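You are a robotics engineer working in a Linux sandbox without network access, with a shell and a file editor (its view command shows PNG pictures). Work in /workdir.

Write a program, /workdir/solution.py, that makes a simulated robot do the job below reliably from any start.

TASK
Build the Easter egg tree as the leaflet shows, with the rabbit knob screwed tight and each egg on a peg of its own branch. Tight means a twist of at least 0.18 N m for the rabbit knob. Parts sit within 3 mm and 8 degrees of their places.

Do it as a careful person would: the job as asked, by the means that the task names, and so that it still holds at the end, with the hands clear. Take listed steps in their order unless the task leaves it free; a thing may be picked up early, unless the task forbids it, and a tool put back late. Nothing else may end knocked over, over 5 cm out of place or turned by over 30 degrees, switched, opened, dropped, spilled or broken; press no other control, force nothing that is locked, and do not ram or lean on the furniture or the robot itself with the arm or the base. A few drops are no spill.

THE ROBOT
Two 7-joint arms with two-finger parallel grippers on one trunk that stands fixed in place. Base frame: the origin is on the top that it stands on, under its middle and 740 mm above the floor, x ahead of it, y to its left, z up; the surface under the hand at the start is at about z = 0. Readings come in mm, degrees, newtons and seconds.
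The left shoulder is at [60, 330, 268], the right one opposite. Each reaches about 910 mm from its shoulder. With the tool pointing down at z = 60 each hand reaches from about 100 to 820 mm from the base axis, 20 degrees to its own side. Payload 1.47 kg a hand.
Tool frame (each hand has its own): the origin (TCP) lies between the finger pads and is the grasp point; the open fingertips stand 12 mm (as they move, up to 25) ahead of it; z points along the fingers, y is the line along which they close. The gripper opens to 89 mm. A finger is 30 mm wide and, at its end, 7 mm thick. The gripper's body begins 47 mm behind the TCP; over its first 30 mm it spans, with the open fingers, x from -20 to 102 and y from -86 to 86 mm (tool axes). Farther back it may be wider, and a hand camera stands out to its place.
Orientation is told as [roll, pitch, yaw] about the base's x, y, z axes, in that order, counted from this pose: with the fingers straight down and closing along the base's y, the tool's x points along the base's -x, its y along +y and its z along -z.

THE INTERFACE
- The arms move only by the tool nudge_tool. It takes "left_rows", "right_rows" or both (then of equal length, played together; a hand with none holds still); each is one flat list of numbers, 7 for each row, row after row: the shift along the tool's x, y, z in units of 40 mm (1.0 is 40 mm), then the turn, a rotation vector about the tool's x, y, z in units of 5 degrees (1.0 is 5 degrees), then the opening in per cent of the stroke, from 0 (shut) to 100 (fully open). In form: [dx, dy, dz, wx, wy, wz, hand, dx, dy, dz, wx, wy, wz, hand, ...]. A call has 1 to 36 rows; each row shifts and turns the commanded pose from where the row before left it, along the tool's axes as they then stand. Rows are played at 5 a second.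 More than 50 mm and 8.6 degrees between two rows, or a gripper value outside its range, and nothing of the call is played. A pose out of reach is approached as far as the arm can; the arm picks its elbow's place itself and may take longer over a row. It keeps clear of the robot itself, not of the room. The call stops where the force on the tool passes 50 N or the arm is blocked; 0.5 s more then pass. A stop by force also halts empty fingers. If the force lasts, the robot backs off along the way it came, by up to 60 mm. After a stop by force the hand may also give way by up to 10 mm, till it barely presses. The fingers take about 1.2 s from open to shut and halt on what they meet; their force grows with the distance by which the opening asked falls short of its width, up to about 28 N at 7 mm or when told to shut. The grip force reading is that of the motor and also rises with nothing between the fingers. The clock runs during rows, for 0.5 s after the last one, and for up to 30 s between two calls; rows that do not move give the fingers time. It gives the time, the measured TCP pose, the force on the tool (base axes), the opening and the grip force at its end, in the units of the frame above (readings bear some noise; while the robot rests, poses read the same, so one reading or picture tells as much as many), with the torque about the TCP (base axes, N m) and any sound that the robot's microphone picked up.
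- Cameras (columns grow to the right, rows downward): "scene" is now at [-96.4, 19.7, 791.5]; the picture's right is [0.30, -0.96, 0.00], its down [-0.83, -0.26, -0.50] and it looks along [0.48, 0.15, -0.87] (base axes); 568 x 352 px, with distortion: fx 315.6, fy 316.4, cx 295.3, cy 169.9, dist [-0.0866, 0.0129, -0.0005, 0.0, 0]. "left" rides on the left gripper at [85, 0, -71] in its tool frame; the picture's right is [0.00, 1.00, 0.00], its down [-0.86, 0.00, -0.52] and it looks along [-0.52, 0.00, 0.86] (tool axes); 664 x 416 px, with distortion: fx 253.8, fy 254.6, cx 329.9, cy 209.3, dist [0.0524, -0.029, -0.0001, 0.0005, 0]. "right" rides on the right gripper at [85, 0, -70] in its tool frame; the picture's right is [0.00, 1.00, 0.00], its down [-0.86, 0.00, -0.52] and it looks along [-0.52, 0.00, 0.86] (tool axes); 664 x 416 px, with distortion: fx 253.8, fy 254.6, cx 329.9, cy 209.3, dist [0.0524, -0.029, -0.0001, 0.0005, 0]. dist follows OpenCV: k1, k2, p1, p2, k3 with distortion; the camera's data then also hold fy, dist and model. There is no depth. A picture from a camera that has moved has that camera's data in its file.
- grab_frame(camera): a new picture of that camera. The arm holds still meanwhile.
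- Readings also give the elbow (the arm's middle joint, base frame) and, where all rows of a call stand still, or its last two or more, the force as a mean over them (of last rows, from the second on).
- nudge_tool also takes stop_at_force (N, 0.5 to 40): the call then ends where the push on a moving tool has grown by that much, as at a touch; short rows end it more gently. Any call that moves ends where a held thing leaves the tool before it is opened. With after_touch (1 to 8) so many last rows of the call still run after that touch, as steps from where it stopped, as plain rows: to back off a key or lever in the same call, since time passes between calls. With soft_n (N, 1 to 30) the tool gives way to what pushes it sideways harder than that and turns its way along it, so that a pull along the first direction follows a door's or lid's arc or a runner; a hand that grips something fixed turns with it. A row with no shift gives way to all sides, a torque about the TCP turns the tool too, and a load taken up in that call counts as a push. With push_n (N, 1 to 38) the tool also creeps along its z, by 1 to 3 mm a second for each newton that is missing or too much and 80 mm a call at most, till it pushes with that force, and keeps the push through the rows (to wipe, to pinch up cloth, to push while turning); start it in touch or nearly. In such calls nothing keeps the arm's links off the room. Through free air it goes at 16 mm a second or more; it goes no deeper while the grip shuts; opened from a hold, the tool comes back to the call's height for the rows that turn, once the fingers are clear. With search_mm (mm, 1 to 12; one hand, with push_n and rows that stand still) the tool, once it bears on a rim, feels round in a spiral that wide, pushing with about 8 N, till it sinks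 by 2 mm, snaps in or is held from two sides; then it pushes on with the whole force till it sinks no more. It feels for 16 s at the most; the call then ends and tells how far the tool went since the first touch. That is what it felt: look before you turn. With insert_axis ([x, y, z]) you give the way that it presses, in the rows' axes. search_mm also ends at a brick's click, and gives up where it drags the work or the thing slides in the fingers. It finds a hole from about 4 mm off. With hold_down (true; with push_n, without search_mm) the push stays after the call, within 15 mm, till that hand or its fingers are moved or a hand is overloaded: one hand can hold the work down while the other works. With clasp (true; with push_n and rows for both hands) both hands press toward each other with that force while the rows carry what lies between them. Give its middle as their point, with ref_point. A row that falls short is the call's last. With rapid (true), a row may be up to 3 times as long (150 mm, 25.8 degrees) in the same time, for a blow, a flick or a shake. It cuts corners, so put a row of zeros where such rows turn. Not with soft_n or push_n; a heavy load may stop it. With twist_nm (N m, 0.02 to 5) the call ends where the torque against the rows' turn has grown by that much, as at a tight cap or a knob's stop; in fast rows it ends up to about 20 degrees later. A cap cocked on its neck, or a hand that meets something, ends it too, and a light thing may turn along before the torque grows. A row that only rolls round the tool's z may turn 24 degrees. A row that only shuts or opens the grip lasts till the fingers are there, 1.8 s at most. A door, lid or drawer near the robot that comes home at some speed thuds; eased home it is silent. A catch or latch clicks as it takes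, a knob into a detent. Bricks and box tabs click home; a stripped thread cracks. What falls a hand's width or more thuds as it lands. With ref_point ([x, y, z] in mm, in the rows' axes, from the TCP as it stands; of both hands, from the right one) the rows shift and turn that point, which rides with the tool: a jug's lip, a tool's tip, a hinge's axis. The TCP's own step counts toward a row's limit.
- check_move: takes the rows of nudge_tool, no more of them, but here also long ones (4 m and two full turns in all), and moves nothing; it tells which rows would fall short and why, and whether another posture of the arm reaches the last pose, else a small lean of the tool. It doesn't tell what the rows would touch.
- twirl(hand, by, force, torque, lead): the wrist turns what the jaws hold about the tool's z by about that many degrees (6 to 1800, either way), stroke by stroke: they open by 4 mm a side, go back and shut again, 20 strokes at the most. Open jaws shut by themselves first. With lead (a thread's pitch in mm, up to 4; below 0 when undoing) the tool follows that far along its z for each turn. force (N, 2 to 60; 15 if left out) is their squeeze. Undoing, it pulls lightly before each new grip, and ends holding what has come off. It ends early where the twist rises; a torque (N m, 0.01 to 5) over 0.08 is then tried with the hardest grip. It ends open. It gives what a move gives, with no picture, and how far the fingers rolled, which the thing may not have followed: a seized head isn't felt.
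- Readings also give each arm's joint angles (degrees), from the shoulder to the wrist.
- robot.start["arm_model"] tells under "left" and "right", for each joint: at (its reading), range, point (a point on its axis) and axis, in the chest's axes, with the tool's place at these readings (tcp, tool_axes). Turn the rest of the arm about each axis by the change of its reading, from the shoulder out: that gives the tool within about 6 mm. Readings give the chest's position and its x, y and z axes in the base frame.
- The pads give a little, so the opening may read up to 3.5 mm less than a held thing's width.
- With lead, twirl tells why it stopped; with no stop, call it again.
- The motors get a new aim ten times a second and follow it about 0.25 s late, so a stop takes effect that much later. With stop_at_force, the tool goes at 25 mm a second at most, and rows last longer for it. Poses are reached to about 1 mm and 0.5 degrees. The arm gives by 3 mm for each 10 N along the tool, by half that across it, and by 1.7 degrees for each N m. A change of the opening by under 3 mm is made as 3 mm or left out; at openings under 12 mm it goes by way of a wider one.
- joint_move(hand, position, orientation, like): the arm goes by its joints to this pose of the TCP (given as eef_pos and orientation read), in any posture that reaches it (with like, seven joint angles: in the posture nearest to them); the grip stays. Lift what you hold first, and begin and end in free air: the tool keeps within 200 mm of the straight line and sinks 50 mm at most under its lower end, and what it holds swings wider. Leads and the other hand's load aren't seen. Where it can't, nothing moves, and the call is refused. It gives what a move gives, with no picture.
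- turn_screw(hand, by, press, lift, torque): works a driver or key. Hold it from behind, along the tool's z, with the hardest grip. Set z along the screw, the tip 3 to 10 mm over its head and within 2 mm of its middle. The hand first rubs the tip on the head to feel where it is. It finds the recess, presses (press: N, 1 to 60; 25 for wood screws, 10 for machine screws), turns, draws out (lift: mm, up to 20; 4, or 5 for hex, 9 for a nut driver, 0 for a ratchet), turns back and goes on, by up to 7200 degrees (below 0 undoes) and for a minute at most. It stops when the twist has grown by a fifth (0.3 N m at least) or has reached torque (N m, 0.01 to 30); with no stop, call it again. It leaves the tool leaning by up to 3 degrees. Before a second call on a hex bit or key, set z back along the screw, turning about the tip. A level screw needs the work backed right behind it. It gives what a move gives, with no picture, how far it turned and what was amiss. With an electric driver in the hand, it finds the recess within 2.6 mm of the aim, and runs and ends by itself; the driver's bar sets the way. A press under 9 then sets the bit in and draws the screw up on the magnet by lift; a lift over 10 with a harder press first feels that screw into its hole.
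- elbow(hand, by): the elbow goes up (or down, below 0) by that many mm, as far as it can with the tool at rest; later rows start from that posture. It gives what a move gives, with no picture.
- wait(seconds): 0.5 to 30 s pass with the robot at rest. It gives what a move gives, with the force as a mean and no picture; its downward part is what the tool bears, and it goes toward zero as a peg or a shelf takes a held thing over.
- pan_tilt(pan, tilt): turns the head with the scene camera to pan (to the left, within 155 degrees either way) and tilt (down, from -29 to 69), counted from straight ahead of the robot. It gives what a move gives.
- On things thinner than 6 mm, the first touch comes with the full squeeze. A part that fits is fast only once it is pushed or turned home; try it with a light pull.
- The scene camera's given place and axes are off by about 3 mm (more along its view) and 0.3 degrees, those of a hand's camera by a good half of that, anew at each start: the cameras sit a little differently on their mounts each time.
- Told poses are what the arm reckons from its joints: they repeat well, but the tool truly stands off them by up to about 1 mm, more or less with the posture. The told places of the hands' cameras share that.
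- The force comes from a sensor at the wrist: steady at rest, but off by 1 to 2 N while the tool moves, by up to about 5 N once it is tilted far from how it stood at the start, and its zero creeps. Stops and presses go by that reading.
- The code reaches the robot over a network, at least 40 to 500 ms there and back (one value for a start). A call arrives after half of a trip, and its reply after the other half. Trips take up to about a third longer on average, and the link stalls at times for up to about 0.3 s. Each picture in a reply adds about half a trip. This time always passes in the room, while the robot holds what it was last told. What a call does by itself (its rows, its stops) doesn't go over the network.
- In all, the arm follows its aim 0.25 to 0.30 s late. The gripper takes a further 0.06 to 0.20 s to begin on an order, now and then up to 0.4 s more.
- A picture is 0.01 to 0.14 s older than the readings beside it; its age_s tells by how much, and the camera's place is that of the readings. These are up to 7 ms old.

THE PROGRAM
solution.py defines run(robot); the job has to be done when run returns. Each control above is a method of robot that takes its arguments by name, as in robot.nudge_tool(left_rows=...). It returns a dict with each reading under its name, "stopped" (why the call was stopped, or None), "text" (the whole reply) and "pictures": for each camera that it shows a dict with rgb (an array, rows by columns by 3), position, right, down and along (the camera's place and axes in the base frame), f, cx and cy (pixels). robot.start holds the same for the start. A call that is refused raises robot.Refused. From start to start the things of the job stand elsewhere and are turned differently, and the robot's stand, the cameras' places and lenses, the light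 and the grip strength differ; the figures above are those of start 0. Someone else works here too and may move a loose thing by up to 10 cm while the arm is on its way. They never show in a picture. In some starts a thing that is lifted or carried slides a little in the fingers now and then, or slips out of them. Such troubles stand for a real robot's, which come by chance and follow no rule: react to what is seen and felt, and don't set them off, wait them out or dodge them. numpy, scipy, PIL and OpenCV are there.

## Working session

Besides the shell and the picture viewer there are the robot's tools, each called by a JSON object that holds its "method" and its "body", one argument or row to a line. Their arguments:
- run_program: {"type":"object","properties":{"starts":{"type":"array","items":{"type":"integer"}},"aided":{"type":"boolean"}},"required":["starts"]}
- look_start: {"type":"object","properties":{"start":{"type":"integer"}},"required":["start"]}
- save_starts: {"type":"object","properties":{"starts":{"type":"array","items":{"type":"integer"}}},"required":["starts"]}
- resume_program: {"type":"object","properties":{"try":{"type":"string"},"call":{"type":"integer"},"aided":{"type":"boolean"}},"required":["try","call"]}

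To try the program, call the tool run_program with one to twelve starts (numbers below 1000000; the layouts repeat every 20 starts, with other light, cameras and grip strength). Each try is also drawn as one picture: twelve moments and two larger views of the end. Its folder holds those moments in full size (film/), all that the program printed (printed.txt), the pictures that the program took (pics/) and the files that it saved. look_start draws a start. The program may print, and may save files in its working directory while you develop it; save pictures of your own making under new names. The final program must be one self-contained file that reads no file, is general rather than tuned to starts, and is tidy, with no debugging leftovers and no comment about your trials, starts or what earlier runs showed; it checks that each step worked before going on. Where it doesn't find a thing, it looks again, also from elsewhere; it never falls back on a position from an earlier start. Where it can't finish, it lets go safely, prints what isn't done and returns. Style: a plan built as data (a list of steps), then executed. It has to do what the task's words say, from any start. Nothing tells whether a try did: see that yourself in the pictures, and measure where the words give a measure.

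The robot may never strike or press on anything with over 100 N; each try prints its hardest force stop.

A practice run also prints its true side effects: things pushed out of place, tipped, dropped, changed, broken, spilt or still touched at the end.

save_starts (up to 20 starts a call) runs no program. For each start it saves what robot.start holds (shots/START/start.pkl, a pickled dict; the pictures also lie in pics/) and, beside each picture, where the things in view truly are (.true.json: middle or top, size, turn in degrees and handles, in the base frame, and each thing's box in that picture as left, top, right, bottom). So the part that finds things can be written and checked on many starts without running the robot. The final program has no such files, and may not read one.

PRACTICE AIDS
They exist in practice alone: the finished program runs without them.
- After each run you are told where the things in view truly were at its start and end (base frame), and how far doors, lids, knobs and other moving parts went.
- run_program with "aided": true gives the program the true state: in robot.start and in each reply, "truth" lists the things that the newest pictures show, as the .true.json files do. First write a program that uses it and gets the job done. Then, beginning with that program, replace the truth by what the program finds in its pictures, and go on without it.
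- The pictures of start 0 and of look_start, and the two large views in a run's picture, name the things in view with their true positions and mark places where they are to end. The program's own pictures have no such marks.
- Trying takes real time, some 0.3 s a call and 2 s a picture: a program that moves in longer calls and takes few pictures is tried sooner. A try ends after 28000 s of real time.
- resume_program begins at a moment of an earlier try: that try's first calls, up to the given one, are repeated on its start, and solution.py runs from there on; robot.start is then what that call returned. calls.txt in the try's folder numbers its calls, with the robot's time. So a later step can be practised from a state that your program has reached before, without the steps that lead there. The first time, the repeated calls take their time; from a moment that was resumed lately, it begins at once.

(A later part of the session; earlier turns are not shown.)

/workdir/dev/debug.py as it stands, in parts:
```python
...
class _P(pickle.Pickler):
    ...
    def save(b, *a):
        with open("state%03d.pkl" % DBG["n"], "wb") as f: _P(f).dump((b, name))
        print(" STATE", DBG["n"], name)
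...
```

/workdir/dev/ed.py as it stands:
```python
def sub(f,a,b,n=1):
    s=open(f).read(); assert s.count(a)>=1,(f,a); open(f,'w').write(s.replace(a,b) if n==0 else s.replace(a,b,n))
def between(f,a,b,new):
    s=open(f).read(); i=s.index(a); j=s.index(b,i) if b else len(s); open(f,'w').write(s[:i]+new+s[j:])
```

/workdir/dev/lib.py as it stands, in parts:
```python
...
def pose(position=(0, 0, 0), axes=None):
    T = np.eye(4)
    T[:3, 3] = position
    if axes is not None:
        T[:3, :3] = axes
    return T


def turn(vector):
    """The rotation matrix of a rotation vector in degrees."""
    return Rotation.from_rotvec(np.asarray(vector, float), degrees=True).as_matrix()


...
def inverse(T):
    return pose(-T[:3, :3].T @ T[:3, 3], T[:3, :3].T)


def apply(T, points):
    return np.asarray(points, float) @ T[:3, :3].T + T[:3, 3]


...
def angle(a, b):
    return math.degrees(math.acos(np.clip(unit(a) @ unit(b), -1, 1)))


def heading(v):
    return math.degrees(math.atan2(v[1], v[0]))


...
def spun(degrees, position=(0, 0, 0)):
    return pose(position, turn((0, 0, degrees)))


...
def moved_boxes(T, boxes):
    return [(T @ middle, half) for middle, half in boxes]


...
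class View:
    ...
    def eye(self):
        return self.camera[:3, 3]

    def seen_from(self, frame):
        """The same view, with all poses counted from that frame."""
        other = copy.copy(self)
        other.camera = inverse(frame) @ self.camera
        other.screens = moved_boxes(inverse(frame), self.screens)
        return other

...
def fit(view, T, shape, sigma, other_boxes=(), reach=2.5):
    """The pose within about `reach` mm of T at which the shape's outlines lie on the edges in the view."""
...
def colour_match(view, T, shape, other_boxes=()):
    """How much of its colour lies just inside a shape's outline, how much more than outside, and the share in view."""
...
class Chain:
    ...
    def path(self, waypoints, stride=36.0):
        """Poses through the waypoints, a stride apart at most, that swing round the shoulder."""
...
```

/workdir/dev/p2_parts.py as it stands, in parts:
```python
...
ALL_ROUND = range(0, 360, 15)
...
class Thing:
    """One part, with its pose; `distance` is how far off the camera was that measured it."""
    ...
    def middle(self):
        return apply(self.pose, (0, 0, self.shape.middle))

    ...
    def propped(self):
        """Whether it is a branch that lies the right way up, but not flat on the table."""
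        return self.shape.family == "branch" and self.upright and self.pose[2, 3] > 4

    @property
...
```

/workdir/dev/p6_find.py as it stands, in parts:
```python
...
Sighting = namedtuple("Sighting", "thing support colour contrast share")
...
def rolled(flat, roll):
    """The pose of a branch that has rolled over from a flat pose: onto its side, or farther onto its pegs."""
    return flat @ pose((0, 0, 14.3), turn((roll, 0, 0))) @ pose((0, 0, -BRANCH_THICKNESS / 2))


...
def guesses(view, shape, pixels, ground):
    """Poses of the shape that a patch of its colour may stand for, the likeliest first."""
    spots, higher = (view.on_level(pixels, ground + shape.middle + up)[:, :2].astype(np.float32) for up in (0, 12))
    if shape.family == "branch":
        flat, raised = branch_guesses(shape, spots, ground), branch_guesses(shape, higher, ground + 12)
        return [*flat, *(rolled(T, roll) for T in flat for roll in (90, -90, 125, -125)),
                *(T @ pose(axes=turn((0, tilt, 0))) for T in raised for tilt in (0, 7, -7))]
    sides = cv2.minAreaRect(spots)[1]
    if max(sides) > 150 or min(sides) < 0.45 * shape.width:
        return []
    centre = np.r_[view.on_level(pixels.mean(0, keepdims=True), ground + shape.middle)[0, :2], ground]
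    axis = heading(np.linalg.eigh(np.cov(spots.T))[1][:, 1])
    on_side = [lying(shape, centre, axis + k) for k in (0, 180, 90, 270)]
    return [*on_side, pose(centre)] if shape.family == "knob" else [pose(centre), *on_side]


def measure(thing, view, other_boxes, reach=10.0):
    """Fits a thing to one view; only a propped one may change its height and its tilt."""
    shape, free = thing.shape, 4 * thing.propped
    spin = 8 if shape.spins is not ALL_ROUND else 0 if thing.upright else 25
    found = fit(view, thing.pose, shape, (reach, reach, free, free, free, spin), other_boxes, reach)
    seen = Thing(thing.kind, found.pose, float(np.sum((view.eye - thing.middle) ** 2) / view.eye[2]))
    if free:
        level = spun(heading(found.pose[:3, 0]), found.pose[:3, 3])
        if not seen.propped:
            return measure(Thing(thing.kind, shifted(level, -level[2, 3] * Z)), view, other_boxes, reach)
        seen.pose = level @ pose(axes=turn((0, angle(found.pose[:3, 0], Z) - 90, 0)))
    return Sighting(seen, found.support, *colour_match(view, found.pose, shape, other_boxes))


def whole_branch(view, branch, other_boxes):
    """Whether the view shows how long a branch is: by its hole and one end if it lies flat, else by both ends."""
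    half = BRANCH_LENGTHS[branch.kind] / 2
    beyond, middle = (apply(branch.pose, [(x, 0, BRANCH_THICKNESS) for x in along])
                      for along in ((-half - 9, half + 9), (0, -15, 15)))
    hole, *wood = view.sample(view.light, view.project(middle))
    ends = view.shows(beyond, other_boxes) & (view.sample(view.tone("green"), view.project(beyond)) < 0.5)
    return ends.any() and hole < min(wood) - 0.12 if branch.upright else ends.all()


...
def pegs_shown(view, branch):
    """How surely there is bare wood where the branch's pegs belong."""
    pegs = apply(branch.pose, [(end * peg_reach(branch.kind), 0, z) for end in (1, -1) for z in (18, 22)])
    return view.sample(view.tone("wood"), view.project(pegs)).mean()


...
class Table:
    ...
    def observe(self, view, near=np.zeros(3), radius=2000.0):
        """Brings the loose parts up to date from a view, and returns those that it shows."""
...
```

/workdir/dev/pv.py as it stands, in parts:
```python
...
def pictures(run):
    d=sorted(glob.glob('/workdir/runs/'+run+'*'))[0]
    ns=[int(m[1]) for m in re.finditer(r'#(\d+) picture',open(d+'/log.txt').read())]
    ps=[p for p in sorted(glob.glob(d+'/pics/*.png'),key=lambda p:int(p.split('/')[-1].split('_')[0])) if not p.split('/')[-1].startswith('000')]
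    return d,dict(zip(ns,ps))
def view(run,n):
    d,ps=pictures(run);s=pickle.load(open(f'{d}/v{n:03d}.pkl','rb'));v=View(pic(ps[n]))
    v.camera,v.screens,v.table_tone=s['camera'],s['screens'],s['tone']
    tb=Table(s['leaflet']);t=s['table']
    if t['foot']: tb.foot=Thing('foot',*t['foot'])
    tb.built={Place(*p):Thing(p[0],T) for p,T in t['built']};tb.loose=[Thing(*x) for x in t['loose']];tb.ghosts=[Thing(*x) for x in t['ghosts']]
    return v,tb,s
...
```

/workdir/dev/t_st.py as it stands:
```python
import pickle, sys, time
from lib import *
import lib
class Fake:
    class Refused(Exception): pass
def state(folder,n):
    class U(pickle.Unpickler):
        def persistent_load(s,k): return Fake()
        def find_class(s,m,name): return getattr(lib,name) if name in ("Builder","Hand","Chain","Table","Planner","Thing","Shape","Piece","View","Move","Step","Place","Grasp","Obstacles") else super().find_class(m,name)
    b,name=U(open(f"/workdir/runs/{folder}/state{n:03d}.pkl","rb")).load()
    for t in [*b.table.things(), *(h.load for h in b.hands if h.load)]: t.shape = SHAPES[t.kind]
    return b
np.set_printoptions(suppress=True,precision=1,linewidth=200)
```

```bash
cd /workdir/dev; cat p4_hand.py p7_robot.py; cat debug.py
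```

```text
# ---------------------------------------------------------------- the gripper

FULL_OPENING = 88.8
CAMERA_PLACE = (85.0, 0.0, -71.0)


def fingertip(opening):
    """How far the fingertips stand ahead of the TCP; they swing on 55 mm links."""
    return 12 + 55 * (math.sqrt(1 - (0.645 - (FULL_OPENING - opening) / 110) ** 2) - 0.764)


def finger_boxes(opening, margin=0.0):
    """Fingers and their links, in the tool's frame."""
    half, tip = opening / 2, fingertip(opening)
    spans = [((-15, half, tip - 40), (15, half + 7, tip)), ((-12, half, tip - 42), (12, half + 12.5, tip - 8)),
             ((-13, min(half - 3, 14), -50), (13, half + 16, tip - 36 - 0.09 * opening)),
             ((-8, half, -62 - 0.25 * opening), (8, min(half + 50, 87), tip - 50 - 0.05 * opening))]
    boxes = [box(np.multiply(low, (1, side, 1)), np.multiply(high, (1, side, 1)))
             for low, high in spans for side in (-1, 1)]
    return [(middle, half_size + margin) for middle, half_size in boxes]


BODY_BOXES = [box((-21, -52, -62), (21, 52, -47)), box((-26, -52, -90), (26, 52, -62)),
              box((-38, -50, -190), (38, 50, -90)), box((-57, -16, -113), (-30, 16, -79))]
CAMERA_BOXES = [(pose((93, 0, -82), turn((0, -31, 0))), np.array([14.0, 15.0, 13.0])),
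                (pose((60, 0, -104), turn((0, -31, 0))), np.array([30.0, 6.0, 6.0]))]
HAND_BALLS = np.array([(0, 0, -15, 75), (0, 0, -100, 75), (85, 0, -85, 50)])

# Straight edges of the fully open finger that stand out against the room, as the hand's camera sees them.
FINGER_EDGES = [((-13.94, 44.4, -12.1), (-13.94, 44.4, 8.9)), ((-12.2, 44.4, 10.43), (10.8, 44.4, 10.43)),
                ((15.42, 52.02, 10.4), (15.42, 52.02, 4.9)), ((15.42, 46.7, 10.43), (15.42, 50.0, 10.43)),
                ((15.42, 52.75, -2.1), (15.42, 52.75, -20.1))]


def match_fingers(view, T, opening, reach):
    """The dark-to-light steps near the edges of the open fingers, with the tool at pose T."""
    points, normals = [], []
    for side, (a, b) in itertools.product((-1, 1), FINGER_EDGES):
        line = (np.linspace(a, b, 4 + int(math.dist(a, b) / 2)) + (0, (opening - FULL_OPENING) / 2, 0)) * (1, side, 1)
        ends = view.project(apply(T, [line[0], line[-1], (0, 47 * side, 2)]))
        normal = unit(ends[1] - ends[0])[::-1] * (1, -1)
        points.append(line)
        normals.append(np.tile(normal * np.sign(normal @ (ends[0] - ends[2])), (len(line), 1)))
    points, normals = np.concatenate(points), np.concatenate(normals)
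    pixels = view.project(apply(T, points))
    if reach > 3:
        pads = view.project(apply(T, [(x, y, 0) for x in (-6, 0, 6) for y in (-44, 44)]))
        dark = np.clip((np.median(view.sample(view.light, pads)) + 0.75 - view.light) / 0.6, 0, 1)
        offsets, weights = colour_edges(view, pixels, normals, dark, reach, 9)
    else:
        offsets, weights = sharp_edges(view, pixels, normals, reach)
    return Match(points, pixels + offsets[:, None] * normals, normals, weights, reach)


def calibrate(view, tool, opening):
    """The true pose of a hand's camera in the tool's frame, found from the open fingers.

    The told place is least sure along the line of sight, so the search begins at several places.
    """
    own, told = view.seen_from(view.camera), inverse(view.camera) @ tool
    sigma, pivot = np.array([1.3, 1.3, 3.0, 0.12, 0.12, 0.12]), inverse(told)[:3, 3]
    fits = [Fit(shifted(told, by), 0.0, 0) for by in itertools.product((0, 3, -3), (0, 3, -3), (0, 4, -4, 8, -8))]
    for reach in (6, 4, 2.5, 1.5, 1.5):
        fits = [settle(own, T, told, [match_fingers(own, T, opening, reach)], sigma, pivot) for T, _, _ in fits]
    return inverse(max(fits, key=lambda found: found.support).pose)


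# ---------------------------------------------------------------- driving an arm

FINGER_ROOM = 15.0
EMPTY_GRIP = 18.0
# The flange of an arm and the plugs behind it, counted from the table under the shoulder.
BASE_BOXES = [box((-72, -72, 0), (72, 72, 25)), box((-120, -35, 0), (0, 35, 75))]


class Trouble(Exception):
    """Something went wrong that calls for a new look and another attempt."""


def nearest_on(path, T):
    """The pose on a path that lies nearest to T."""
    poses = [pose(a[:3, 3] + share * (b[:3, 3] - a[:3, 3]), turn(share * turn_between(a, b)) @ a[:3, :3])
             for a, b in itertools.pairwise(path) for share in np.linspace(0, 1, 9)]
    return min(poses, key=lambda P: separation(P, T))


class Hand:
    """One arm with its gripper and camera.

    `tool` is the measured pose and `aim` the commanded one; `load` is the held part, posed in the tool's frame.
    """

    def __init__(self, robot, side):
        start = robot.start
        self.robot, self.side = robot, side
        self.chain = Chain(start["arm_model"][side], pose(start["chest position"], np.array(start["chest axes"]).T))
        self.read(start)
        self.aim, self.grip, self.load = self.tool, FULL_OPENING, None
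        self.mount = calibrate(View(start["pictures"][side]), self.tool, self.opening)

    def read(self, reply):
        value = {name: reply[f"{self.side}_{name}"]
                 for name in ("eef_pos", "orientation", "joint angles", "gripper_width", "force")}
        axes = Rotation.from_euler("xyz", value["orientation"], degrees=True).as_matrix() @ DOWN
        self.tool = pose(value["eef_pos"], axes)
        self.joints, self.opening = np.array(value["joint angles"]), value["gripper_width"]
        self.force = np.array(value["force"])

    def call(self, name, **arguments):
        try:
            reply = getattr(self.robot, name)(**arguments)
        except self.robot.Refused as refusal:
            raise Trouble(f"{name} was refused: {refusal}") from None
        self.read(reply)
        return reply

    def rows(self, path):
        rows = []
        for a, b in itertools.pairwise([self.aim, *path]):
            step = inverse(a) @ b
            rows.append([*step[:3, 3] / 40, *turn_between(np.eye(4), step) / 5, 100 * self.grip / FULL_OPENING])
        return np.array(rows)

    def play(self, path, **options):
        """Plays a path; gives the reason if it was stopped."""
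        for k in range(0, len(path), 36):
            part = path[k:k + 36]
            reply = self.call("nudge_tool", **{self.side + "_rows": self.rows(part).ravel().tolist()}, **options)
            if reply["stopped"]:
                self.aim = nearest_on([self.aim, *part], self.tool)
                return reply["stopped"]
            self.aim = part[-1]
        return None

    def travel(self, path):
        """Plays a path through free air and comes to rest at its end."""
        stopped = self.play([*path, path[-1]])
        self.check_load()
        if stopped or separation(self.tool, path[-1]) > 6:
            self.aim = self.tool
            raise Trouble(f"the {self.side} hand did not arrive: {stopped or 'out of reach'}")

    def go(self, *waypoints, stride=36.0):
        self.travel(self.chain.path([self.aim, *waypoints], stride))

    def shift(self, by):
        self.go(shifted(self.aim, by), stride=20)

    def feel(self, legs, force):
        """Moves gently along (pose, stride) legs, making up for the arm's lag; tells whether it touched something."""
        path = [self.aim]
        for goal, stride in legs:
            trimmed = pose(goal[:3, 3] + (self.aim[:3, 3] - self.tool[:3, 3]) * (1, 1, 0),
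                           turn(turn_between(self.tool, self.aim)) @ goal[:3, :3])
            path += self.chain.path([path[-1], trimmed], stride)
        stopped = self.play(path[1:], stop_at_force=force)
        self.check_load()
        return stopped is not None

    def swing(self, goal, posture):
        """Takes the empty hand by its joints to a pose high above everything."""
        orientation = Rotation.from_matrix(goal[:3, :3] @ DOWN).as_euler("xyz", degrees=True)
        for _ in range(3):
            with contextlib.suppress(Trouble):
                self.call("joint_move", hand=self.side, position=goal[:3, 3].tolist(), orientation=orientation.tolist(),
                          like=posture.tolist())
                self.aim = self.tool
                break
        if separation(self.tool, goal) > 10:
            raise Trouble(f"the {self.side} arm did not swing round")

        self.grip = opening
        self.play([self.aim, self.aim])

    def twirl(self, degrees, torque):
        """One stroke of the wrist on a screw with a pitch of 1 mm; tells whether the twist rose to the torque."""
        reply = self.call("twirl", hand=self.side, by=degrees, force=20, torque=torque, lead=1.0)
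        self.aim = self.tool
        return "rose to the torque" in reply["text"]

    def twist(self, degrees, torque, push):
        """Slowly turns what lies between the fingers, pressing it down; tells whether the twist rose to the torque."""
        opening = self.grip
        self.set_grip(0)
        stopped = self.play([self.aim @ spun(max(turned, 0)) for turned in range(-4, degrees, 4)],
                            push_n=push, twist_nm=torque)
        self.aim = self.tool
        self.set_grip(opening)
        return "torque" in (stopped or "")

    def check_load(self):
        if self.load and self.opening < EMPTY_GRIP:
            part = self.let_go()
            raise Trouble(f"the {part.kind} slipped out of the {self.side} hand")

    def let_go(self):
        """Opens the fingers a little, and gives the part where it was held."""
        part, self.load = Thing(self.load.kind, self.tool @ self.load.pose, 300), None
        self.set_grip(part.shape.width + FINGER_ROOM)
        return part

    def holding_at(self, target):
        """The nearest tool pose that puts the load at the target."""
        part = self.tool @ self.load.pose
        axis = np.cross(part[:3, 2], target[:3, 2])
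        axes = turn(unit(axis) * angle(part[:3, 2], target[:3, 2])) @ part[:3, :3]
        if self.load.shape.spins is not ALL_ROUND:
            axes = min((target[:3, :3], (target @ spun(180))[:3, :3]), key=lambda R: angle(R[:, 0], part[:3, 0]))
        return pose(target[:3, 3], axes) @ inverse(self.load.pose)

    def boxes(self):
        return [*hand_boxes(self.opening), *self.load.boxes] if self.load else hand_boxes(self.grip)

    def screens(self, own_camera):
        """Boxes round the arm, where they may hide things from a camera."""
        links = np.r_[self.chain.column_balls()[1::2], self.chain.resting_balls(self.joints)[:-2]] - (0, 0, 0, 17)
        hand = [*finger_boxes(self.opening, 1.0), *BODY_BOXES, *([] if own_camera else CAMERA_BOXES)]
        base = moved_boxes(pose(self.chain.shoulder * (1, 1, 0)), BASE_BOXES)
        return [*base, *(box(b[:3] - 0.8 * b[3], b[:3] + 0.8 * b[3]) for b in links), *moved_boxes(self.tool, hand)]




# ================= DEBUG LAYER (development only)
import time, pickle
from PIL import Image
np.set_printoptions(suppress=True, precision=2, linewidth=200)
DBG = {"n": 0, "last": None, "truth": [], "t": 0, "fit": None}
def _show(T): return np.r_[T[:3, 3], Rotation.from_matrix(T[:3, :3]).as_euler("xyz", degrees=True)]
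class _Spy:
    def __init__(s, robot): s._r = robot; s.start = robot.start; s.Refused = robot.Refused
    def __getattr__(s, name):
        def f(**kw):
            DBG["n"] += 1
            try: r = getattr(s._r, name)(**kw)
            except s._r.Refused as e:
                print("  #%d %s REFUSED %s" % (DBG["n"], name, e)); raise
            DBG["t"] = r.get("t", DBG["t"])
            if name == "grab_frame": DBG["pic"] = DBG["n"]; DBG["truth"] = r.get("truth") or []; print("  #%d picture %s" % (DBG["n"], kw["camera"])); return r
            if name == "check_move": print("  #%d check" % DBG["n"], r["text"][:200]); return r
            side = kw.get("hand") or ("left" if "left_rows" in kw else "right")
            n = len(kw.get(side + "_rows", [])) // 7
            extra = [l for l in r["text"].split("\n") if not l.startswith(("left_", "right_", "chest", "head", "t:", "left joints allow", "right joints allow")) and l.strip()]
            extra = " | ".join(extra).replace("the force on the tool changed by as much as was asked; the commanded pose now lies on the row's line, as far along as the tool got", "TOUCH")
            print("  #%d t=%.0f %s %s n=%d %s p=%s o=%s F=%s M=%s w=%s q=%s %s" % (DBG["n"], r["t"], name[:5], side[0], n, {k: v for k, v in kw.items() if k not in ("hand", "position", "orientation", "like") and "rows" not in k} or "",
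                  r[side + "_eef_pos"], r[side + "_orientation"], r[side + "_force"], r[side + "_moment"], r[side + "_gripper_width"], [round(x) for x in r[side + "_joint angles"]], extra[:400]))
            if extra and "TOUCH" not in extra: print("* #%d %s" % (DBG["n"], extra[:260]))
            return r
        return f
def _wrap(cls, name, before=None, after=None):
    f = getattr(cls, name)
    def g(*a, **k):
        if before: before(*a, **k)
        r = f(*a, **k)
        if after: after(r, *a, **k)
        return r
    setattr(cls, name, g)
def _overlay(view, items, tag):
    S = 2
    im = cv2.resize((255 * (view.rgb / 255) ** .8).astype(np.uint8), None, fx=S, fy=S, interpolation=cv2.INTER_CUBIC)
    for T, shape, boxes in items:
        for p in shape.pieces:
            if not p.sharp: continue
            pts, n, sh = visible_outline(view, T, p, [*boxes, *([] if shape.spins is ALL_ROUND else [(m, h - .8) for m, h in moved_boxes(T, shape.boxes)])])
            for (u, v) in view.project(pts): cv2.circle(im, (int(((u + .5) * S - .5) * 16), int(((v + .5) * S - .5) * 16)), 10, (255, 0, 0), -1, cv2.LINE_AA, 4)
    Image.fromarray(im).rotate(180 if view.focal[0] < 290 else 0).save("d%03d_%s.jpg" % (DBG.get("pic", 0), tag), quality=85)
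def _near(kind, p):
    c = [t for t in DBG["truth"] if kind.split()[0] + " " in t["name"] + " " and kind.split()[-1] in t["name"]]
    return min(c, key=lambda t: np.linalg.norm(t["centre"] - p)) if c else None
def _fitnote(): return "none" if DBG["fit"] is None else "s=%.2f n=%d k=%d" % (DBG["fit"].support, DBG["fit"].count, DBG["k"])
_best_fit = best_fit
def best_fit(fits, *a):
    DBG["k"] = 0
    def counted():
        for f in fits: DBG["k"] += 1; yield f
    DBG["fit"] = _best_fit(counted(), *a); return DBG["fit"]
def _before_load(b, hand, view): DBG["load0"] = hand.load.pose.copy()
def _after_load(r, b, hand, view):
    tool = hand.tool; T = tool @ hand.load.pose
    c = apply(T, (0, 0, hand.load.shape.height / 2)); t = _near(hand.load.kind, c)
    d = np.r_[hand.load.pose[:3, 3] - DBG["load0"][:3, 3], turn_between(DBG["load0"], hand.load.pose)]
    print(" L #%d load" % DBG["n"], _fitnote(), "moved", d.round(1), "err", None if t is None else ((c - t["centre"]) @ spun(facing_of(tool))[:3, :3]).round(1), None if t is None else "tilt %s vs %.1f" % (t["tilt"], angle(T[:3, 2], Z)))
    _overlay(view, [(T, hand.load.shape, b.table.boxes())], "load")
def _after_refine(r, b, thing, view, *a, **k):
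    t = _near(thing.kind, thing.middle)
    print(" R #%d" % DBG["n"], thing.kind, _fitnote(), *([] if r is None else ["moved", (r[:2, 3] - thing.pose[:2, 3]).round(1), round(wrapped(heading(r[:3, 0]) - heading(thing.pose[:3, 0])), 1)]),
          *([] if r is None or t is None else ["err", (r[:2, 3] - t["centre"][:2]).round(1), round((heading(r[:3, 0]) - t["yaw"] + 90) % 180 - 90, 1)]))
    _overlay(view, [(DBG["fit"].pose if DBG["fit"] else thing.pose, thing.shape, b.table.boxes(but=thing) + [x for h in b.hands if h.load for x in moved_boxes(h.tool, h.load.boxes)])], thing.kind.split()[0])
def _after_in_place(r, b, place, view):
    print(" C #%d" % DBG["n"], place.kind, _fitnote(), "colour %.2f contrast %.2f share %.2f dz %.1f" % (r.colour, r.contrast, r.share, r.thing.pose[2, 3] - b.table.target(place)[2, 3]))
    if view.focal[0] < 290: _overlay(view, [(r.thing.pose, r.thing.shape, b.table.boxes(but=b.table.built.get(place)))], "in")
def _after_observe(r, tb, view, *a):
    print("   seen", "; ".join("%s %.1f %.1f%s" % (t.kind, *t.middle[:2], "" if t.upright else " lying") for t in r))
def _before_approach(b, m):
    print(" PICK #%d t=%.0f" % (DBG["n"], DBG["t"]), m.thing.kind, m.thing.middle.round(), f"{m.hand.side} c={m.cost:.1f} off={m.grasp[0,3]:.0f} lean={lean_of(m.grasp):.0f} roll={m.hand.chain.polar(m.pick)[3]:.0f}>{m.hand.chain.polar(m.place)[3]:.0f} J3={m.posture[2]:.0f} aside={m.aside} to", m.place[:3, 3].round())
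def _dumps(tb): return dict(foot=tb.foot and (tb.foot.pose.copy(), tb.foot.distance), built=[(tuple(p), t.pose.copy()) for p, t in tb.built.items()], loose=[(t.kind, t.pose.copy(), t.distance) for t in tb.loose], ghosts=[(t.kind, t.pose.copy(), t.distance) for t in tb.ghosts])
def _after_look(v, b, hand=None):
    if b.table: pickle.dump(dict(camera=v.camera, tool=hand.tool if hand else None, screens=v.screens, tone=v.table_tone, side=hand.side if hand else "scene", load=(hand.load.kind, hand.load.pose) if hand and hand.load else None,
                     leaflet=b.table.leaflet, things=[(t.kind, t.pose, t in b.table.loose) for t in b.table.things()], table=_dumps(b.table), truth=DBG["truth"]), open("v%03d.pkl" % DBG["pic"], "wb"))
def _after_line_up(r, *a): DBG["seat"] = r
def _after_slide(r, b, h, *a):
    R = spun(facing_of(h.tool))[:3, :3]; print(" D #%d" % DBG["n"], "home" if r[0] < SEATINGS[h.load.shape.family][1] else "CATCH", ((h.tool - DBG["seat"])[:3, 3] @ R).round(1), (r[1] @ R).round(1)[:2] if DBG["touch"] else "free")
def _after_feel(r, h, *a): DBG["touch"] = r
def _after_play(r, h, *a, **k): print("      lag", h.tool[:3, 3] - h.aim[:3, 3], turn_between(h.aim, h.tool))
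_wrap(Workplace, "measure_load", _before_load, _after_load)
_wrap(Workplace, "refined", None, _after_refine)
_wrap(Builder, "in_place", None, _after_in_place)
_wrap(Builder, "slide_down", None, _after_slide)
_wrap(Builder, "find_seat", None, _after_line_up)
_wrap(Hand, "feel", None, _after_feel)
_wrap(Table, "observe", None, _after_observe)
_wrap(Workplace, "approach", _before_approach)
_wrap(Hand, "play", None, _after_play)
_wrap(Workplace, "look", None, _after_look)
class _P(pickle.Pickler):
    def persistent_id(s, o): return "robot" if isinstance(o, _Spy) else None
def _saver(name):
    def save(b, *a):
        with open("state%03d.pkl" % DBG["n"], "wb") as f: _P(f).dump((b, name))
        print(" STATE", DBG["n"], name)
    return save
for _name in ("site_foot", "make_room", "put_on", "screw_on", "inspect", "recover"): _wrap(Builder, _name, _saver(_name))
def _resume(robot, folder, n):
    class U(pickle.Unpickler):
        def persistent_load(s, k): return robot
        def find_class(s, m, name): return globals()[name] if name in ("Builder", "Hand", "Chain", "Table", "Planner", "Thing", "Shape", "Piece", "View", "Move", "Step", "Place", "Grasp", "Obstacles") else super().find_class(m, name)
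    b, name = U(open(f"/workdir/runs/{folder}/state{n:03d}.pkl", "rb")).load(); DBG["n"] = n
    for t in [*b.table.things(), *(h.load for h in b.hands if h.load)]: t.shape = SHAPES[t.kind]
    b.plan = PLAN; b.__dict__.setdefault("wound", 0)
    for h in b.hands:
        if "correction" in h.__dict__: h.mount = h.mount @ h.__dict__.pop("correction")
    if name == "recover": b.recover(next(s for s in b.plan if s not in b.done))
    return b
_run = run
def run(robot):
    import contextlib, io, sys, types
    sys.modules.setdefault(__name__, types.ModuleType(__name__)).__dict__.update(globals())
    t0 = time.process_time()
    import faulthandler; DBG["wd"] = open("watchdog.txt", "w"); faulthandler.dump_traceback_later(1500, exit=True, file=DBG["wd"])
    with open("log.txt", "w", buffering=1) as f:
        try:
            with contextlib.redirect_stdout(f): _run(_Spy(robot))
        finally:
            faulthandler.cancel_dump_traceback_later()
            lines = open("log.txt").read().split("\n")
            print("\n".join(l[:200] for l in lines if l and not l.startswith((" ", "Done", "* "))))
            print(sum(l.startswith("Done") for l in lines), "steps done; t=%.0f cpu=%.0f" % (DBG["t"], time.process_time() - t0))
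```

```bash
cd /workdir/dev; cat res.sh build.sh ed.py t_reg.py; cat p1_geom.py; for s in 24 25 0 27 28; do echo == $s; grep -E "DROPPED|STATE|Setback|Done|PICK" ../runs/035_start$s/log.txt | cut -c1-150 | head -40; done
```

```text
cd /workdir/dev; (echo "FROM = ('$1', $2)"; cat r.py $3) > _r.py; sh build.sh debug _r.py
cd /workdir/dev; cat p[0-9]*.py > lib.py
if [ "$1" = final ]; then cp lib.py ../solution.py; elif [ "$1" = debug ]; then cat lib.py debug.py $2 > ../solution.py; fi
def sub(f,a,b,n=1):
    s=open(f).read(); assert s.count(a)>=1,(f,a); open(f,'w').write(s.replace(a,b) if n==0 else s.replace(a,b,n))
def between(f,a,b,new):
    s=open(f).read(); i=s.index(a); j=s.index(b,i) if b else len(s); open(f,'w').write(s[:i]+new+s[j:])
"""python3 t_reg.py pattern tones out: sightings in all saved views against what was known"""
from t_slide import *
import multiprocessing as mp
def table_of(d):
    tb=Table(d['leaflet'])
    for i,(k,T,l) in enumerate(d['things']):
        if k=='foot': tb.foot=Thing(k,T,300)
        elif l: tb.loose.append(Thing(k,T,300))
        else: tb.built[i]=Thing(k,T)
    return tb
NAME={'egg tree foot':'foot','wooden bead':'bead'}
kind_of=lambda n:NAME.get(n,n.replace(' peg',''))
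def one(f):
    run=f.rsplit('/',1)[0];n=int(f.split('/')[-1][1:4]);v,d=vload(run,n)
    if d['load'] or not any(l for k,T,l in d['things']): return []
    tb=table_of(d);out=[];tag=f'{run[-11:]}:{n} {d["side"][0]}'
    v.screens=v.screens+[b for y in (330,-330) for b in moved_boxes(pose((60,y,0)),BASE_BOXES)]
    col=tb.open_ground(v);f0=tb.foot and tb.foot.pose.copy()
    if tb.foot:
        tb.observe_foot(v,col)
        if separation(f0,tb.foot.pose)>4: out.append((tag,'foot',f'MOVED {separation(f0,tb.foot.pose):.0f}',0))
    found=tb.sightings(v,col,np.zeros(3),2000)
    truth=[t for t in d['truth'] if t['centre'][2]<35]
    for x in found:
        if x.kind=='foot' or tb.impossible(x): continue
        c=[t for t in truth if kind_of(t['name'])==x.kind and np.linalg.norm(x.middle[:2]-t['centre'][:2])<30]
        k=[o for o in tb.loose if o.kind==x.kind and np.linalg.norm(x.middle-o.middle)<30]
        if c:
            up=c[0]['tilt']<20;e=np.linalg.norm(apply(x.pose,(0,0,x.shape.height/2))[:2]-c[0]['centre'][:2])
            out.append((tag,x.kind,'ok' if up==x.upright and e<4+x.distance/80 else f'WRONG up={x.upright} e={e:.0f}',round(x.distance)))
        elif k: out.append((tag,x.kind,'ok' if k[0].upright==x.upright else f'DIFFERS up={x.upright}',round(x.distance)))
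        else: out.append((tag,x.kind,f'EXTRA {x.middle.round()} up={x.upright}',round(x.distance)))
    for o in tb.loose:
        dist=np.sum((v.eye-o.middle)**2)/v.eye[2]
        if not any(x.kind==o.kind and np.linalg.norm(x.middle-o.middle)<30 for x in found) and v.shows(corners(o.boxes).reshape(-1,3),tb.boxes(but=o)).mean()>.9:
            out.append((tag,o.kind,'MISS' if dist>400 else 'NEARMISS',round(dist)))
    return out
if __name__=='__main__':
    fs=sorted(f for p in sys.argv[1].split(',') for f in glob.glob(f'/workdir/runs/{p}*/v*.pkl'))
    with mp.Pool(2) as p: R=[r for rs in p.map(one,fs,8) for r in rs]
    open(sys.argv[2],'w').write('\n'.join(' '.join(map(str,r)) for r in R)+'\n')
    print(len(fs),sorted(Counter((r[1].split()[-1],r[2].split()[0]) for r in R).items()))
# ---------------------------------------------------------------- geometry

Y, Z = np.eye(3)[1:]
DOWN = np.diag([-1.0, 1.0, -1.0])


def pose(position=(0, 0, 0), axes=None):
    T = np.eye(4)
    T[:3, 3] = position
    if axes is not None:
        T[:3, :3] = axes
    return T


def turn(vector):
    """The rotation matrix of a rotation vector in degrees."""
    return Rotation.from_rotvec(np.asarray(vector, float), degrees=True).as_matrix()


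def nearest_rotation(matrix):
    u, _, vt = np.linalg.svd(np.asarray(matrix, float))
    return u @ vt


def turn_between(a, b):
    """The rotation vector, in base axes, that takes the axes of pose a to those of pose b."""
    return Rotation.from_matrix(b[:3, :3] @ a[:3, :3].T).as_rotvec(degrees=True)


def separation(a, b):
    """How far apart two poses are, a degree counting as a millimetre."""
    return float(np.linalg.norm(np.r_[a[:3, 3] - b[:3, 3], turn_between(a, b)]))


def shifted(T, by):
    return pose(T[:3, 3] + by, T[:3, :3])


def inverse(T):
    return pose(-T[:3, :3].T @ T[:3, 3], T[:3, :3].T)


def apply(T, points):
    return np.asarray(points, float) @ T[:3, :3].T + T[:3, 3]


def unit(v):
    return v / np.maximum(np.linalg.norm(v, axis=-1, keepdims=True), 1e-9)


def angle(a, b):
    return math.degrees(math.acos(np.clip(unit(a) @ unit(b), -1, 1)))


def heading(v):
    return math.degrees(math.atan2(v[1], v[0]))


def wrapped(degrees):
    return (degrees + 180) % 360 - 180


def spun(degrees, position=(0, 0, 0)):
    return pose(position, turn((0, 0, degrees)))


def flat_distance(a, b):
    return float(np.linalg.norm(a[:2, 3] - b[:2, 3]))


def lathe(profile, at=(0, 0)):
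    """Points on a body of revolution, from (radius, height) pairs."""
    a = np.linspace(0, 2 * math.pi, 48, endpoint=False)
    return np.concatenate([np.c_[at[0] + r * np.cos(a), at[1] + r * np.sin(a), np.full(48, z)]
                           for r, z in profile])


def slab(half_x, half_y, heights, corner=0.0):
    """Points on the rims of a rectangular slab with rounded corners."""
    a = np.radians(np.linspace(0, 90, 5))
    quarter = np.r_[np.c_[half_x - corner + corner * np.cos(a), half_y - corner + corner * np.sin(a)],
                    [(x, half_y) for x in np.arange(0, half_x - corner, 12)],
                    [(half_x, y) for y in np.arange(0, half_y - corner, 12)]]
    rim = np.concatenate([quarter * s for s in ((1, 1), (-1, 1), (-1, -1), (1, -1))])
    return np.concatenate([np.c_[rim, np.full(len(rim), z)] for z in heights])


def box(low, high):
    """A box as (pose of its middle, half sizes)."""
    low, high = np.asarray(low, float), np.asarray(high, float)
    return pose((low + high) / 2), np.abs(high - low) / 2


def moved_boxes(T, boxes):
    return [(T @ middle, half) for middle, half in boxes]


def moved_balls(T, balls):
    return np.c_[apply(T, balls[:, :3]), balls[:, 3]]


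def corners(boxes):
    signs = np.array(list(itertools.product((-1, 1), repeat=3)))
    return np.array([apply(middle, signs * half) for middle, half in boxes])


def box_gaps(points, boxes):
    """The distance of each point from each box, below 0 inside it; the boxes make the first axis."""
    frames = np.array([middle for middle, _ in boxes], np.float32)
    halves = np.array([half for _, half in boxes], np.float32)[:, None]
    beyond = np.abs((points.reshape(-1, 3).astype(np.float32) - frames[:, None, :3, 3]) @ frames[:, :3, :3]) - halves
    gaps = np.linalg.norm(np.maximum(beyond, 0), axis=-1) + np.minimum(beyond.max(-1), 0)
    return gaps.reshape(len(boxes), *points.shape[:-1])


== 24
Done: survey
 STATE 5 site_foot
Done: site foot
 STATE 5 make_room
Done: make room
 STATE 5 put_on
 PICK #5 t=16 longest branch [339. 312.   7.] left c=7.0 off=76 lean=-0 roll=3>66 J3=0 aside=60 to [467. 149.  67.]
DROPPED longest branch [454. 386.  50.]
Setback in step 'put on longest branch': the longest branch slipped out of the left hand
 STATE 18 recover
 STATE 23 site_foot
Done: site foot
 STATE 23 make_room
Done: make room
 STATE 23 put_on
 PICK #23 t=60 longest branch [455. 384.  17.] left c=5.1 off=76 lean=-0 roll=-70>-94 J3=0 aside=60 to [354.  48.  67.]
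Done: put on longest branch
 STATE 42 put_on
 PICK #42 t=107 bead [ 479. -203.   17.] left c=5.6 off=11 lean=41 roll=-112>-118 J3=0 aside=60 to [401.  93.  87.]
Setback in step 'put on bead': the fingers did not close on the bead
 STATE 51 recover
 STATE 58 site_foot
Done: site foot
 STATE 58 make_room
Done: make room
 STATE 58 put_on
 PICK #58 t=140 bead [ 514. -302.   17.] right c=6.1 off=11 lean=41 roll=100>156 J3=-41 aside=60 to [401.  93.  87.]
Done: put on bead
 STATE 75 put_on
 PICK #75 t=184 long branch [475. 458.   7.] left c=6.7 off=76 lean=-0 roll=-5>-13 J3=0 aside=60 to [462.  42. 115.]
DROPPED long branch [387. 263.  73.]
Setback in step 'put on long branch': the long branch slipped out of the left hand
 STATE 90 recover
 STATE 95 site_foot
Done: site foot
 STATE 95 make_room
 PICK #95 t=235 long branch [407. 270.   7.] left c=13.2 off=50 lean=-0 roll=34>25 J3=0 aside=60 to [218. -17.  27.]
Setback in step 'make room': the long branch is not where it was seen
 STATE 99 recover
 STATE 104 site_foot
== 25
Done: survey
 STATE 4 site_foot
Done: site foot
 STATE 4 make_room
Done: make room
 STATE 4 put_on
 PICK #4 t=15 longest branch [388. 262.   7.] left c=6.4 off=76 lean=-0 roll=9>-32 J3=-0 aside=60 to [415.  45.  67.]
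DROPPED longest branch [189.  77.  53.]
Setback in step 'put on longest branch': the longest branch slipped out of the left hand
 STATE 17 recover
 STATE 26 site_foot
Done: site foot
 STATE 26 make_room
Done: make room
 STATE 26 put_on
 PICK #26 t=69 longest branch [184.  69.   7.] right c=10.1 off=76 lean=-0 roll=95>50 J3=-0 aside=60 to [365. 189.  67.]
Setback in step 'put on longest branch': there is no room to take the longest branch
 STATE 31 recover
 STATE 36 site_foot
Done: site foot
 STATE 36 make_room
Done: make room
 STATE 36 put_on
 PICK #36 t=98 longest branch [191.  76.  19.] right c=5.1 off=88 lean=-0 roll=-60>-116 J3=0 aside=60 to [419.  34.  67.]
Done: put on longest branch
 STATE 53 put_on
 PICK #53 t=148 bead [356. -40.  17.] left c=5.2 off=11 lean=41 roll=-97>-52 J3=-0 aside=60 to [392. 105.  87.]
Done: put on bead
 STATE 72 put_on
 PICK #72 t=200 long branch [373. 438.   7.] left c=6.9 off=76 lean=-0 roll=-1>44 J3=-0 aside=60 to [463. 141. 115.]
DROPPED long branch [439. 329.  55.]
Setback in step 'put on long branch': the long branch slipped out of the left hand
 STATE 86 recover
 STATE 91 site_foot
Done: site foot
 STATE 91 make_room
Done: make room
 STATE 91 put_on
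 PICK #91 t=245 long branch [435. 305.   7.] left c=7.0 off=76 lean=-0 roll=-49>-118 J3=-0 aside=60 to [319.  91. 115.]
Setback in step 'put on long branch': the long branch is not where it was seen
== 0
Done: survey
 STATE 4 site_foot
Done: site foot
 STATE 4 make_room
Done: make room
 STATE 4 put_on
 PICK #4 t=13 longest branch [383. 414.   7.] left c=6.8 off=76 lean=-0 roll=-7>-59 J3=0 aside=60 to [406.  66.  67.]
Setback in step 'put on longest branch': the fingers did not close on the longest branch
 STATE 12 recover
 STATE 26 site_foot
Done: site foot
 STATE 26 make_room
Done: make room
 STATE 26 put_on
 PICK #26 t=56 longest branch [444. 483.   7.] left c=7.4 off=76 lean=-0 roll=-12>101 J3=0 aside=60 to [424. 217.  67.]
DROPPED longest branch [390. 382.  57.]
Setback in step 'put on longest branch': the longest branch slipped out of the left hand
 STATE 39 recover
 STATE 44 site_foot
Done: site foot
 STATE 44 make_room
Done: make room
 STATE 44 put_on
 PICK #44 t=95 longest branch [390. 376.  18.] left c=7.0 off=76 lean=-0 roll=7>-59 J3=0 aside=60 to [408.  66.  67.]
Done: put on longest branch
 STATE 95 put_on
 PICK #95 t=199 bead [202. 216.  17.] left c=5.3 off=11 lean=41 roll=-6>-52 J3=0 aside=60 to [417. 130.  87.]
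Done: put on bead
 STATE 113 put_on
 PICK #113 t=243 long branch [351. 651.   7.] left c=7.3 off=76 lean=-0 roll=-24>18 J3=0 aside=60 to [491. 133. 115.]
DROPPED long branch [335. 564.  50.]
Setback in step 'put on long branch': the long branch slipped out of the left hand
 STATE 127 recover
 STATE 134 site_foot
Done: site foot
 STATE 134 make_room
Done: make room
 STATE 134 put_on
 PICK #134 t=290 long branch [339. 573.   7.] left c=8.8 off=76 lean=-0 roll=-52>-153 J3=-0 aside=60 to [340. 149. 115.]
Setback in step 'put on long branch': the fingers did not close on the long branch
== 27
Done: survey
 STATE 5 site_foot
Done: site foot
 STATE 5 make_room
 PICK #5 t=18 bead [500. 138.  17.] right c=1.4 off=0 lean=-0 roll=118>119 J3=-0 aside=60 to [180. 165.  35.]
Done: make room
 STATE 18 put_on
 PICK #18 t=56 longest branch [315. 308.   7.] left c=7.7 off=76 lean=-0 roll=4>-39 J3=-0 aside=60 to [386.  32.  67.]
DROPPED longest branch [468. 307.  66.]
Setback in step 'put on longest branch': the longest branch slipped out of the left hand
 STATE 33 recover
 STATE 85 site_foot
Done: site foot
 STATE 85 make_room
Done: make room
 STATE 85 put_on
Setback in step 'put on longest branch': no longest branch is in sight
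 STATE 85 recover
 STATE 135 site_foot
Done: site foot
 STATE 135 make_room
Done: make room
 STATE 135 put_on
Setback in step 'put on longest branch': no longest branch is in sight
 STATE 135 recover
 STATE 185 site_foot
Done: site foot
 STATE 185 make_room
Done: make room
 STATE 185 put_on
Setback in step 'put on longest branch': no longest branch is in sight
 STATE 185 recover
 STATE 236 site_foot
Done: site foot
 STATE 236 make_room
Done: make room
 STATE 236 put_on
Setback in step 'put on longest branch': no longest branch is in sight
 STATE 236 recover
 STATE 286 site_foot
== 28
Done: survey
 STATE 7 site_foot
 PICK #7 t=20 foot [263. 210.  12.] right c=0.6 off=0 lean=-0 roll=-80>-52 J3=-0 aside=60 to [300. 189. 196.]
Done: site foot
 STATE 20 make_room
Done: make room
 STATE 20 put_on
 PICK #20 t=52 longest branch [503. 407.   7.] left c=10.8 off=76 lean=-0 roll=166>35 J3=-0 aside=60 to [373. 206.  67.]
DROPPED longest branch [187. 440.  66.]
Setback in step 'put on longest branch': the longest branch slipped out of the left hand
 STATE 35 recover
 STATE 87 site_foot
Done: site foot
 STATE 87 make_room
Done: make room
 STATE 87 put_on
Setback in step 'put on longest branch': no longest branch is in sight
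 STATE 87 recover
 STATE 137 site_foot
Done: site foot
 STATE 137 make_room
Done: make room
 STATE 137 put_on
Setback in step 'put on longest branch': no longest branch is in sight
 STATE 137 recover
 STATE 187 site_foot
Done: site foot
 STATE 187 make_room
Done: make room
 STATE 187 put_on
Setback in step 'put on longest branch': no longest branch is in sight
 STATE 187 recover
 STATE 238 site_foot
Done: site foot
 STATE 238 make_room
Done: make room
 STATE 238 put_on
Setback in step 'put on longest branch': no longest branch is in sight
 STATE 238 recover
 STATE 289 site_foot
```

```bash
cd /workdir/dev; cat r.py; cat > /tmp/e.py <<'E'
from ed import *
sub('p2_parts.py','''        """Whether it is a branch that lies the right way up, but not flat on the table."""
        return self.shape.family == "branch" and self.upright and self.pose[2, 3] > 4
''','''        """Whether it is a branch that lies on something else than the table."""
        return self.shape.family == "branch" and self.middle[2] > (11 if self.upright else 18)
''')
sub('p6_find.py','''        return [*flat, *(rolled(T, roll) for T in flat for roll in (90, -90, 125, -125)),
                *(T @ pose(axes=turn((0, tilt, 0))) for T in raised for tilt in (0, 7, -7))]
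''','''        raised = [T @ pose(axes=turn((0, slope, 0))) for T in raised for slope in (0, 7, -7)]
        return [*flat, *(rolled(T, roll) for T in flat for roll in (90, -90, 125, -125)),
                *raised, *(rolled(T, roll) for T in raised for roll in (90, -90))]
''')
between('p6_find.py','def measure(','def whole_branch','''def measure(thing, view, other_boxes, reach=10.0):
    """Fits a thing to one view; only a propped one may change its height and its slope."""
    shape, free, frame = thing.shape, 4 * thing.propped, spun(heading(thing.pose[:3, 0]))
    spin = 8 if shape.spins is not ALL_ROUND else 0 if thing.upright else 25
    found = fit(view.seen_from(frame), inverse(frame) @ thing.pose, shape, (reach, reach, free, 0, free, spin),
                moved_boxes(inverse(frame), other_boxes), reach)
    seen = Thing(thing.kind, frame @ found.pose, float(np.sum((view.eye - thing.middle) ** 2) / view.eye[2]))
    if free and seen.upright and not seen.propped:
        flat = spun(heading(seen.pose[:3, 0]), seen.middle * (1, 1, 0))
        return measure(Thing(thing.kind, flat), view, other_boxes, reach)
    return Sighting(seen, found.support, *colour_match(view, seen.pose, shape, other_boxes))


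''')
E
PYTHONPATH=.:$PYTHONPATH python3 /tmp/e.py; sh build.sh
cat > t_prop2.py <<'E'
from pv import *
import multiprocessing as mp, time
def rng(run,a,b): 
    d,ps=pictures(run); return [(run,n) for n in sorted(ps) if a<=n<=b and os.path.exists(f'{d}/v{n:03d}.pkl')]
JOBS=[(*j,k) for run,a,b,k in (('035_start27',34,85,'longest branch'),('035_start28',36,87,'longest branch'),('035_start0',293,330,'short branch'),('035_start24',91,108,'long branch'),('035_start25',87,100,'long branch')) for j in rng(run,a,b)]
def one(job):
    run,n,k=job
    v,tb,s=view(run,n)
    tb.loose=[t for t in tb.loose if t.kind!=k];tb.ghosts=[]
    t0=time.time();shown=tb.observe(v);tr={x['name']:x for x in s['truth']}
    out=[]
    for t in tb.loose:
        if t.shape.family=='branch' and (t.kind==k or t.propped or not t.upright):
            x=tr.get(t.kind);c=apply(t.pose,(0,0,12.5))
            out.append(f"{t.kind} d={t.distance:.0f} z={t.middle[2]:.1f} tilt={angle(t.pose[:3,2],Z):.1f} pegs={pegs_shown(v,t):.2f}"+(f" err={(c-x['centre']).round(1)} truetilt={x['tilt']}" if x else ''))
    return f"{run[4:]} {n} {s['side']} {time.time()-t0:.1f}s vis={k in tr} {out} | {[t.kind.split()[0] for t in tb.loose if t.shape.family=='branch']}"
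if __name__=='__main__':
    with mp.Pool(2) as p: print('\n'.join(p.map(one,JOBS,1)))
E
sed -i '1a import os' t_prop2.py; timeout 500 python3 t_prop2.py
```

```text
def _run(robot):
    print("Not done:", [describe(s) for s in _resume(robot, FROM[0], FROM[1]).carry_out()])
start27 34 left 1.3s vis=True [] | ['long', 'shortest', 'short']
start27 38 scene 1.6s vis=True [] | ['long', 'short', 'shortest']
start27 40 left 2.9s vis=True [] | ['long', 'short', 'shortest']
start27 43 right 1.0s vis=True [] | ['long', 'short', 'shortest']
start27 46 left 1.5s vis=True [] | ['long', 'short', 'shortest']
start27 49 right 0.8s vis=True [] | ['long', 'short', 'shortest']
start27 52 left 2.4s vis=True [] | ['short', 'long', 'shortest']
start27 55 right 1.8s vis=True [] | ['short', 'long', 'shortest']
start27 58 left 0.8s vis=True [] | ['short', 'long', 'shortest']
start27 61 right 0.6s vis=True [] | ['short', 'long', 'shortest']
start27 64 left 3.1s vis=True [] | ['short', 'long', 'shortest']
start27 67 right 0.7s vis=True [] | ['short', 'long', 'shortest']
start27 70 left 3.7s vis=True [] | ['long', 'shortest', 'short']
start27 73 right 3.2s vis=True [] | ['long', 'shortest', 'short']
start27 76 left 2.2s vis=True [] | ['long', 'short', 'shortest']
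start27 79 right 0.9s vis=True [] | ['long', 'short', 'shortest']
start27 82 left 3.6s vis=True [] | ['long', 'shortest', 'short']
start27 85 right 0.9s vis=True [] | ['long', 'shortest', 'short']
start28 36 left 1.3s vis=True [] | ['short', 'long', 'shortest']
start28 40 scene 1.0s vis=True [] | ['long', 'short', 'shortest']
start28 42 left 3.1s vis=True [] | ['long', 'shortest', 'short']
start28 45 right 0.8s vis=True [] | ['long', 'shortest', 'short']
start28 48 left 2.8s vis=True [] | ['long', 'short', 'shortest']
start28 51 right 0.8s vis=True [] | ['long', 'short', 'shortest']
start28 54 left 3.2s vis=True [] | ['long', 'shortest', 'short']
start28 57 right 0.9s vis=True [] | ['long', 'shortest', 'short']
start28 60 left 1.7s vis=True [] | ['long', 'shortest', 'short']
start28 63 right 2.3s vis=True [] | ['long', 'shortest', 'short']
start28 66 left 0.8s vis=True [] | ['long', 'shortest', 'short']
start28 69 right 0.6s vis=False [] | ['long', 'shortest', 'short']
start28 72 left 1.4s vis=False [] | ['long', 'short', 'shortest']
start28 75 right 1.0s vis=True [] | ['long', 'short', 'shortest']
start28 78 left 2.7s vis=True [] | ['long', 'short', 'shortest']
start28 81 right 1.7s vis=True [] | ['long', 'short', 'shortest']
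start28 84 left 1.4s vis=True [] | ['long', 'shortest', 'short']
start28 87 right 0.9s vis=True [] | ['long', 'shortest', 'short']
start0 293 left 2.2s vis=True [] | ['shortest']
start0 297 scene 0.7s vis=True [] | ['shortest']
start0 299 left 3.1s vis=True [] | ['shortest']
start0 302 right 1.0s vis=True [] | ['shortest']
start0 305 left 2.6s vis=True [] | ['shortest']
start0 308 right 0.8s vis=True [] | ['shortest']
start0 311 left 2.8s vis=True [] | ['shortest']
start0 314 right 1.0s vis=True [] | ['shortest']
start0 317 left 0.6s vis=True [] | ['shortest']
start0 320 right 0.5s vis=True [] | ['shortest']
start0 323 left 0.7s vis=True [] | ['shortest']
start0 326 right 0.7s vis=True [] | ['shortest']
start0 329 left 3.2s vis=True [] | ['shortest']
start24 91 left 1.8s vis=True ['long branch d=288 z=24.7 tilt=1.5 pegs=0.11 err=[-0.1  3.4 14.2] truetilt=176'] | ['short', 'long', 'shortest']
start24 95 scene 1.6s vis=True [] | ['short', 'shortest']
start24 99 left 3.4s vis=True [] | ['short', 'shortest']
start24 100 left 3.5s vis=True ['long branch d=259 z=20.7 tilt=1.5 pegs=0.00 err=[ 0.2  1.5 10.2] truetilt=176'] | ['short', 'long', 'shortest']
start24 104 scene 2.6s vis=True ['long branch d=1178 z=7.0 tilt=0.0 pegs=0.00 err=[13.7  6.8 -3.5] truetilt=176'] | ['short', 'long', 'shortest']
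start24 108 right 3.8s vis=True [] | ['short', 'shortest']
start25 87 left 3.0s vis=True [] | ['short', 'shortest']
start25 91 scene 1.6s vis=True ['long branch d=1250 z=7.0 tilt=0.0 pegs=0.00 err=[12.9  2.2 -3.5] truetilt=180'] | ['long', 'short', 'shortest']
start25 95 left 3.3s vis=True [] | ['short', 'shortest']
start25 96 left 3.3s vis=True [] | ['short', 'shortest']
start25 100 scene 1.6s vis=True ['long branch d=1252 z=7.0 tilt=0.0 pegs=0.00 err=[12.8  2.3 -3.5] truetilt=180'] | ['long', 'short', 'shortest']
```

```bash
cd /workdir/dev; timeout 200 python3 - <<'E'
from pv import *
rows=[]
for run,ns in (('035_start27',(34,40)),('035_start28',(36,42)),('035_start0',(293,299)),('035_start25',(87,96))):
    r=[]
    for n in ns:
        v,tb,s=view(run,n);r.append((255*(v.rgb/255)**.7).astype(np.uint8))
    print(run,[(t['name'],np.round(t['centre']),t['tilt'],t['yaw']) for t in s['truth'] if 'branch' in t['name']])
    rows.append(np.hstack(r))
Image.fromarray(np.vstack(rows)).save('/workdir/pics/z.png')
E
```

```text
035_start27 [('longest branch', array([451., 306.,  28.]), 90, -139.0), ('long branch', array([547., 393.,  13.]), 0, 172.0), ('short branch', array([412., 250.,  13.]), 0, -1.0), ('shortest branch', array([498., 487.,  13.]), 0, -9.0)]
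035_start28 [('longest branch', array([193., 469.,  28.]), 85, 172.0), ('long branch', array([183., 480.,  13.]), 0, 38.0), ('short branch', array([401., 324.,  13.]), 0, 1.0), ('shortest branch', array([461., 478.,  13.]), 0, -24.0)]
035_start0 [('longest branch', array([399., 144.,  53.]), 0, -96.0), ('long branch', array([399., 144., 101.]), 0, 174.0), ('short branch', array([392., 582.,  25.]), 86, 49.0), ('shortest branch', array([394., 540.,  13.]), 0, 168.0)]
035_start25 [('longest branch', array([392., 116.,  53.]), 0, -71.0), ('long branch', array([422., 303.,  16.]), 180, 118.0), ('short branch', array([241.,  68.,  13.]), 0, -102.0), ('shortest branch', array([433., 317.,  13.]), 0, -167.0)]
```

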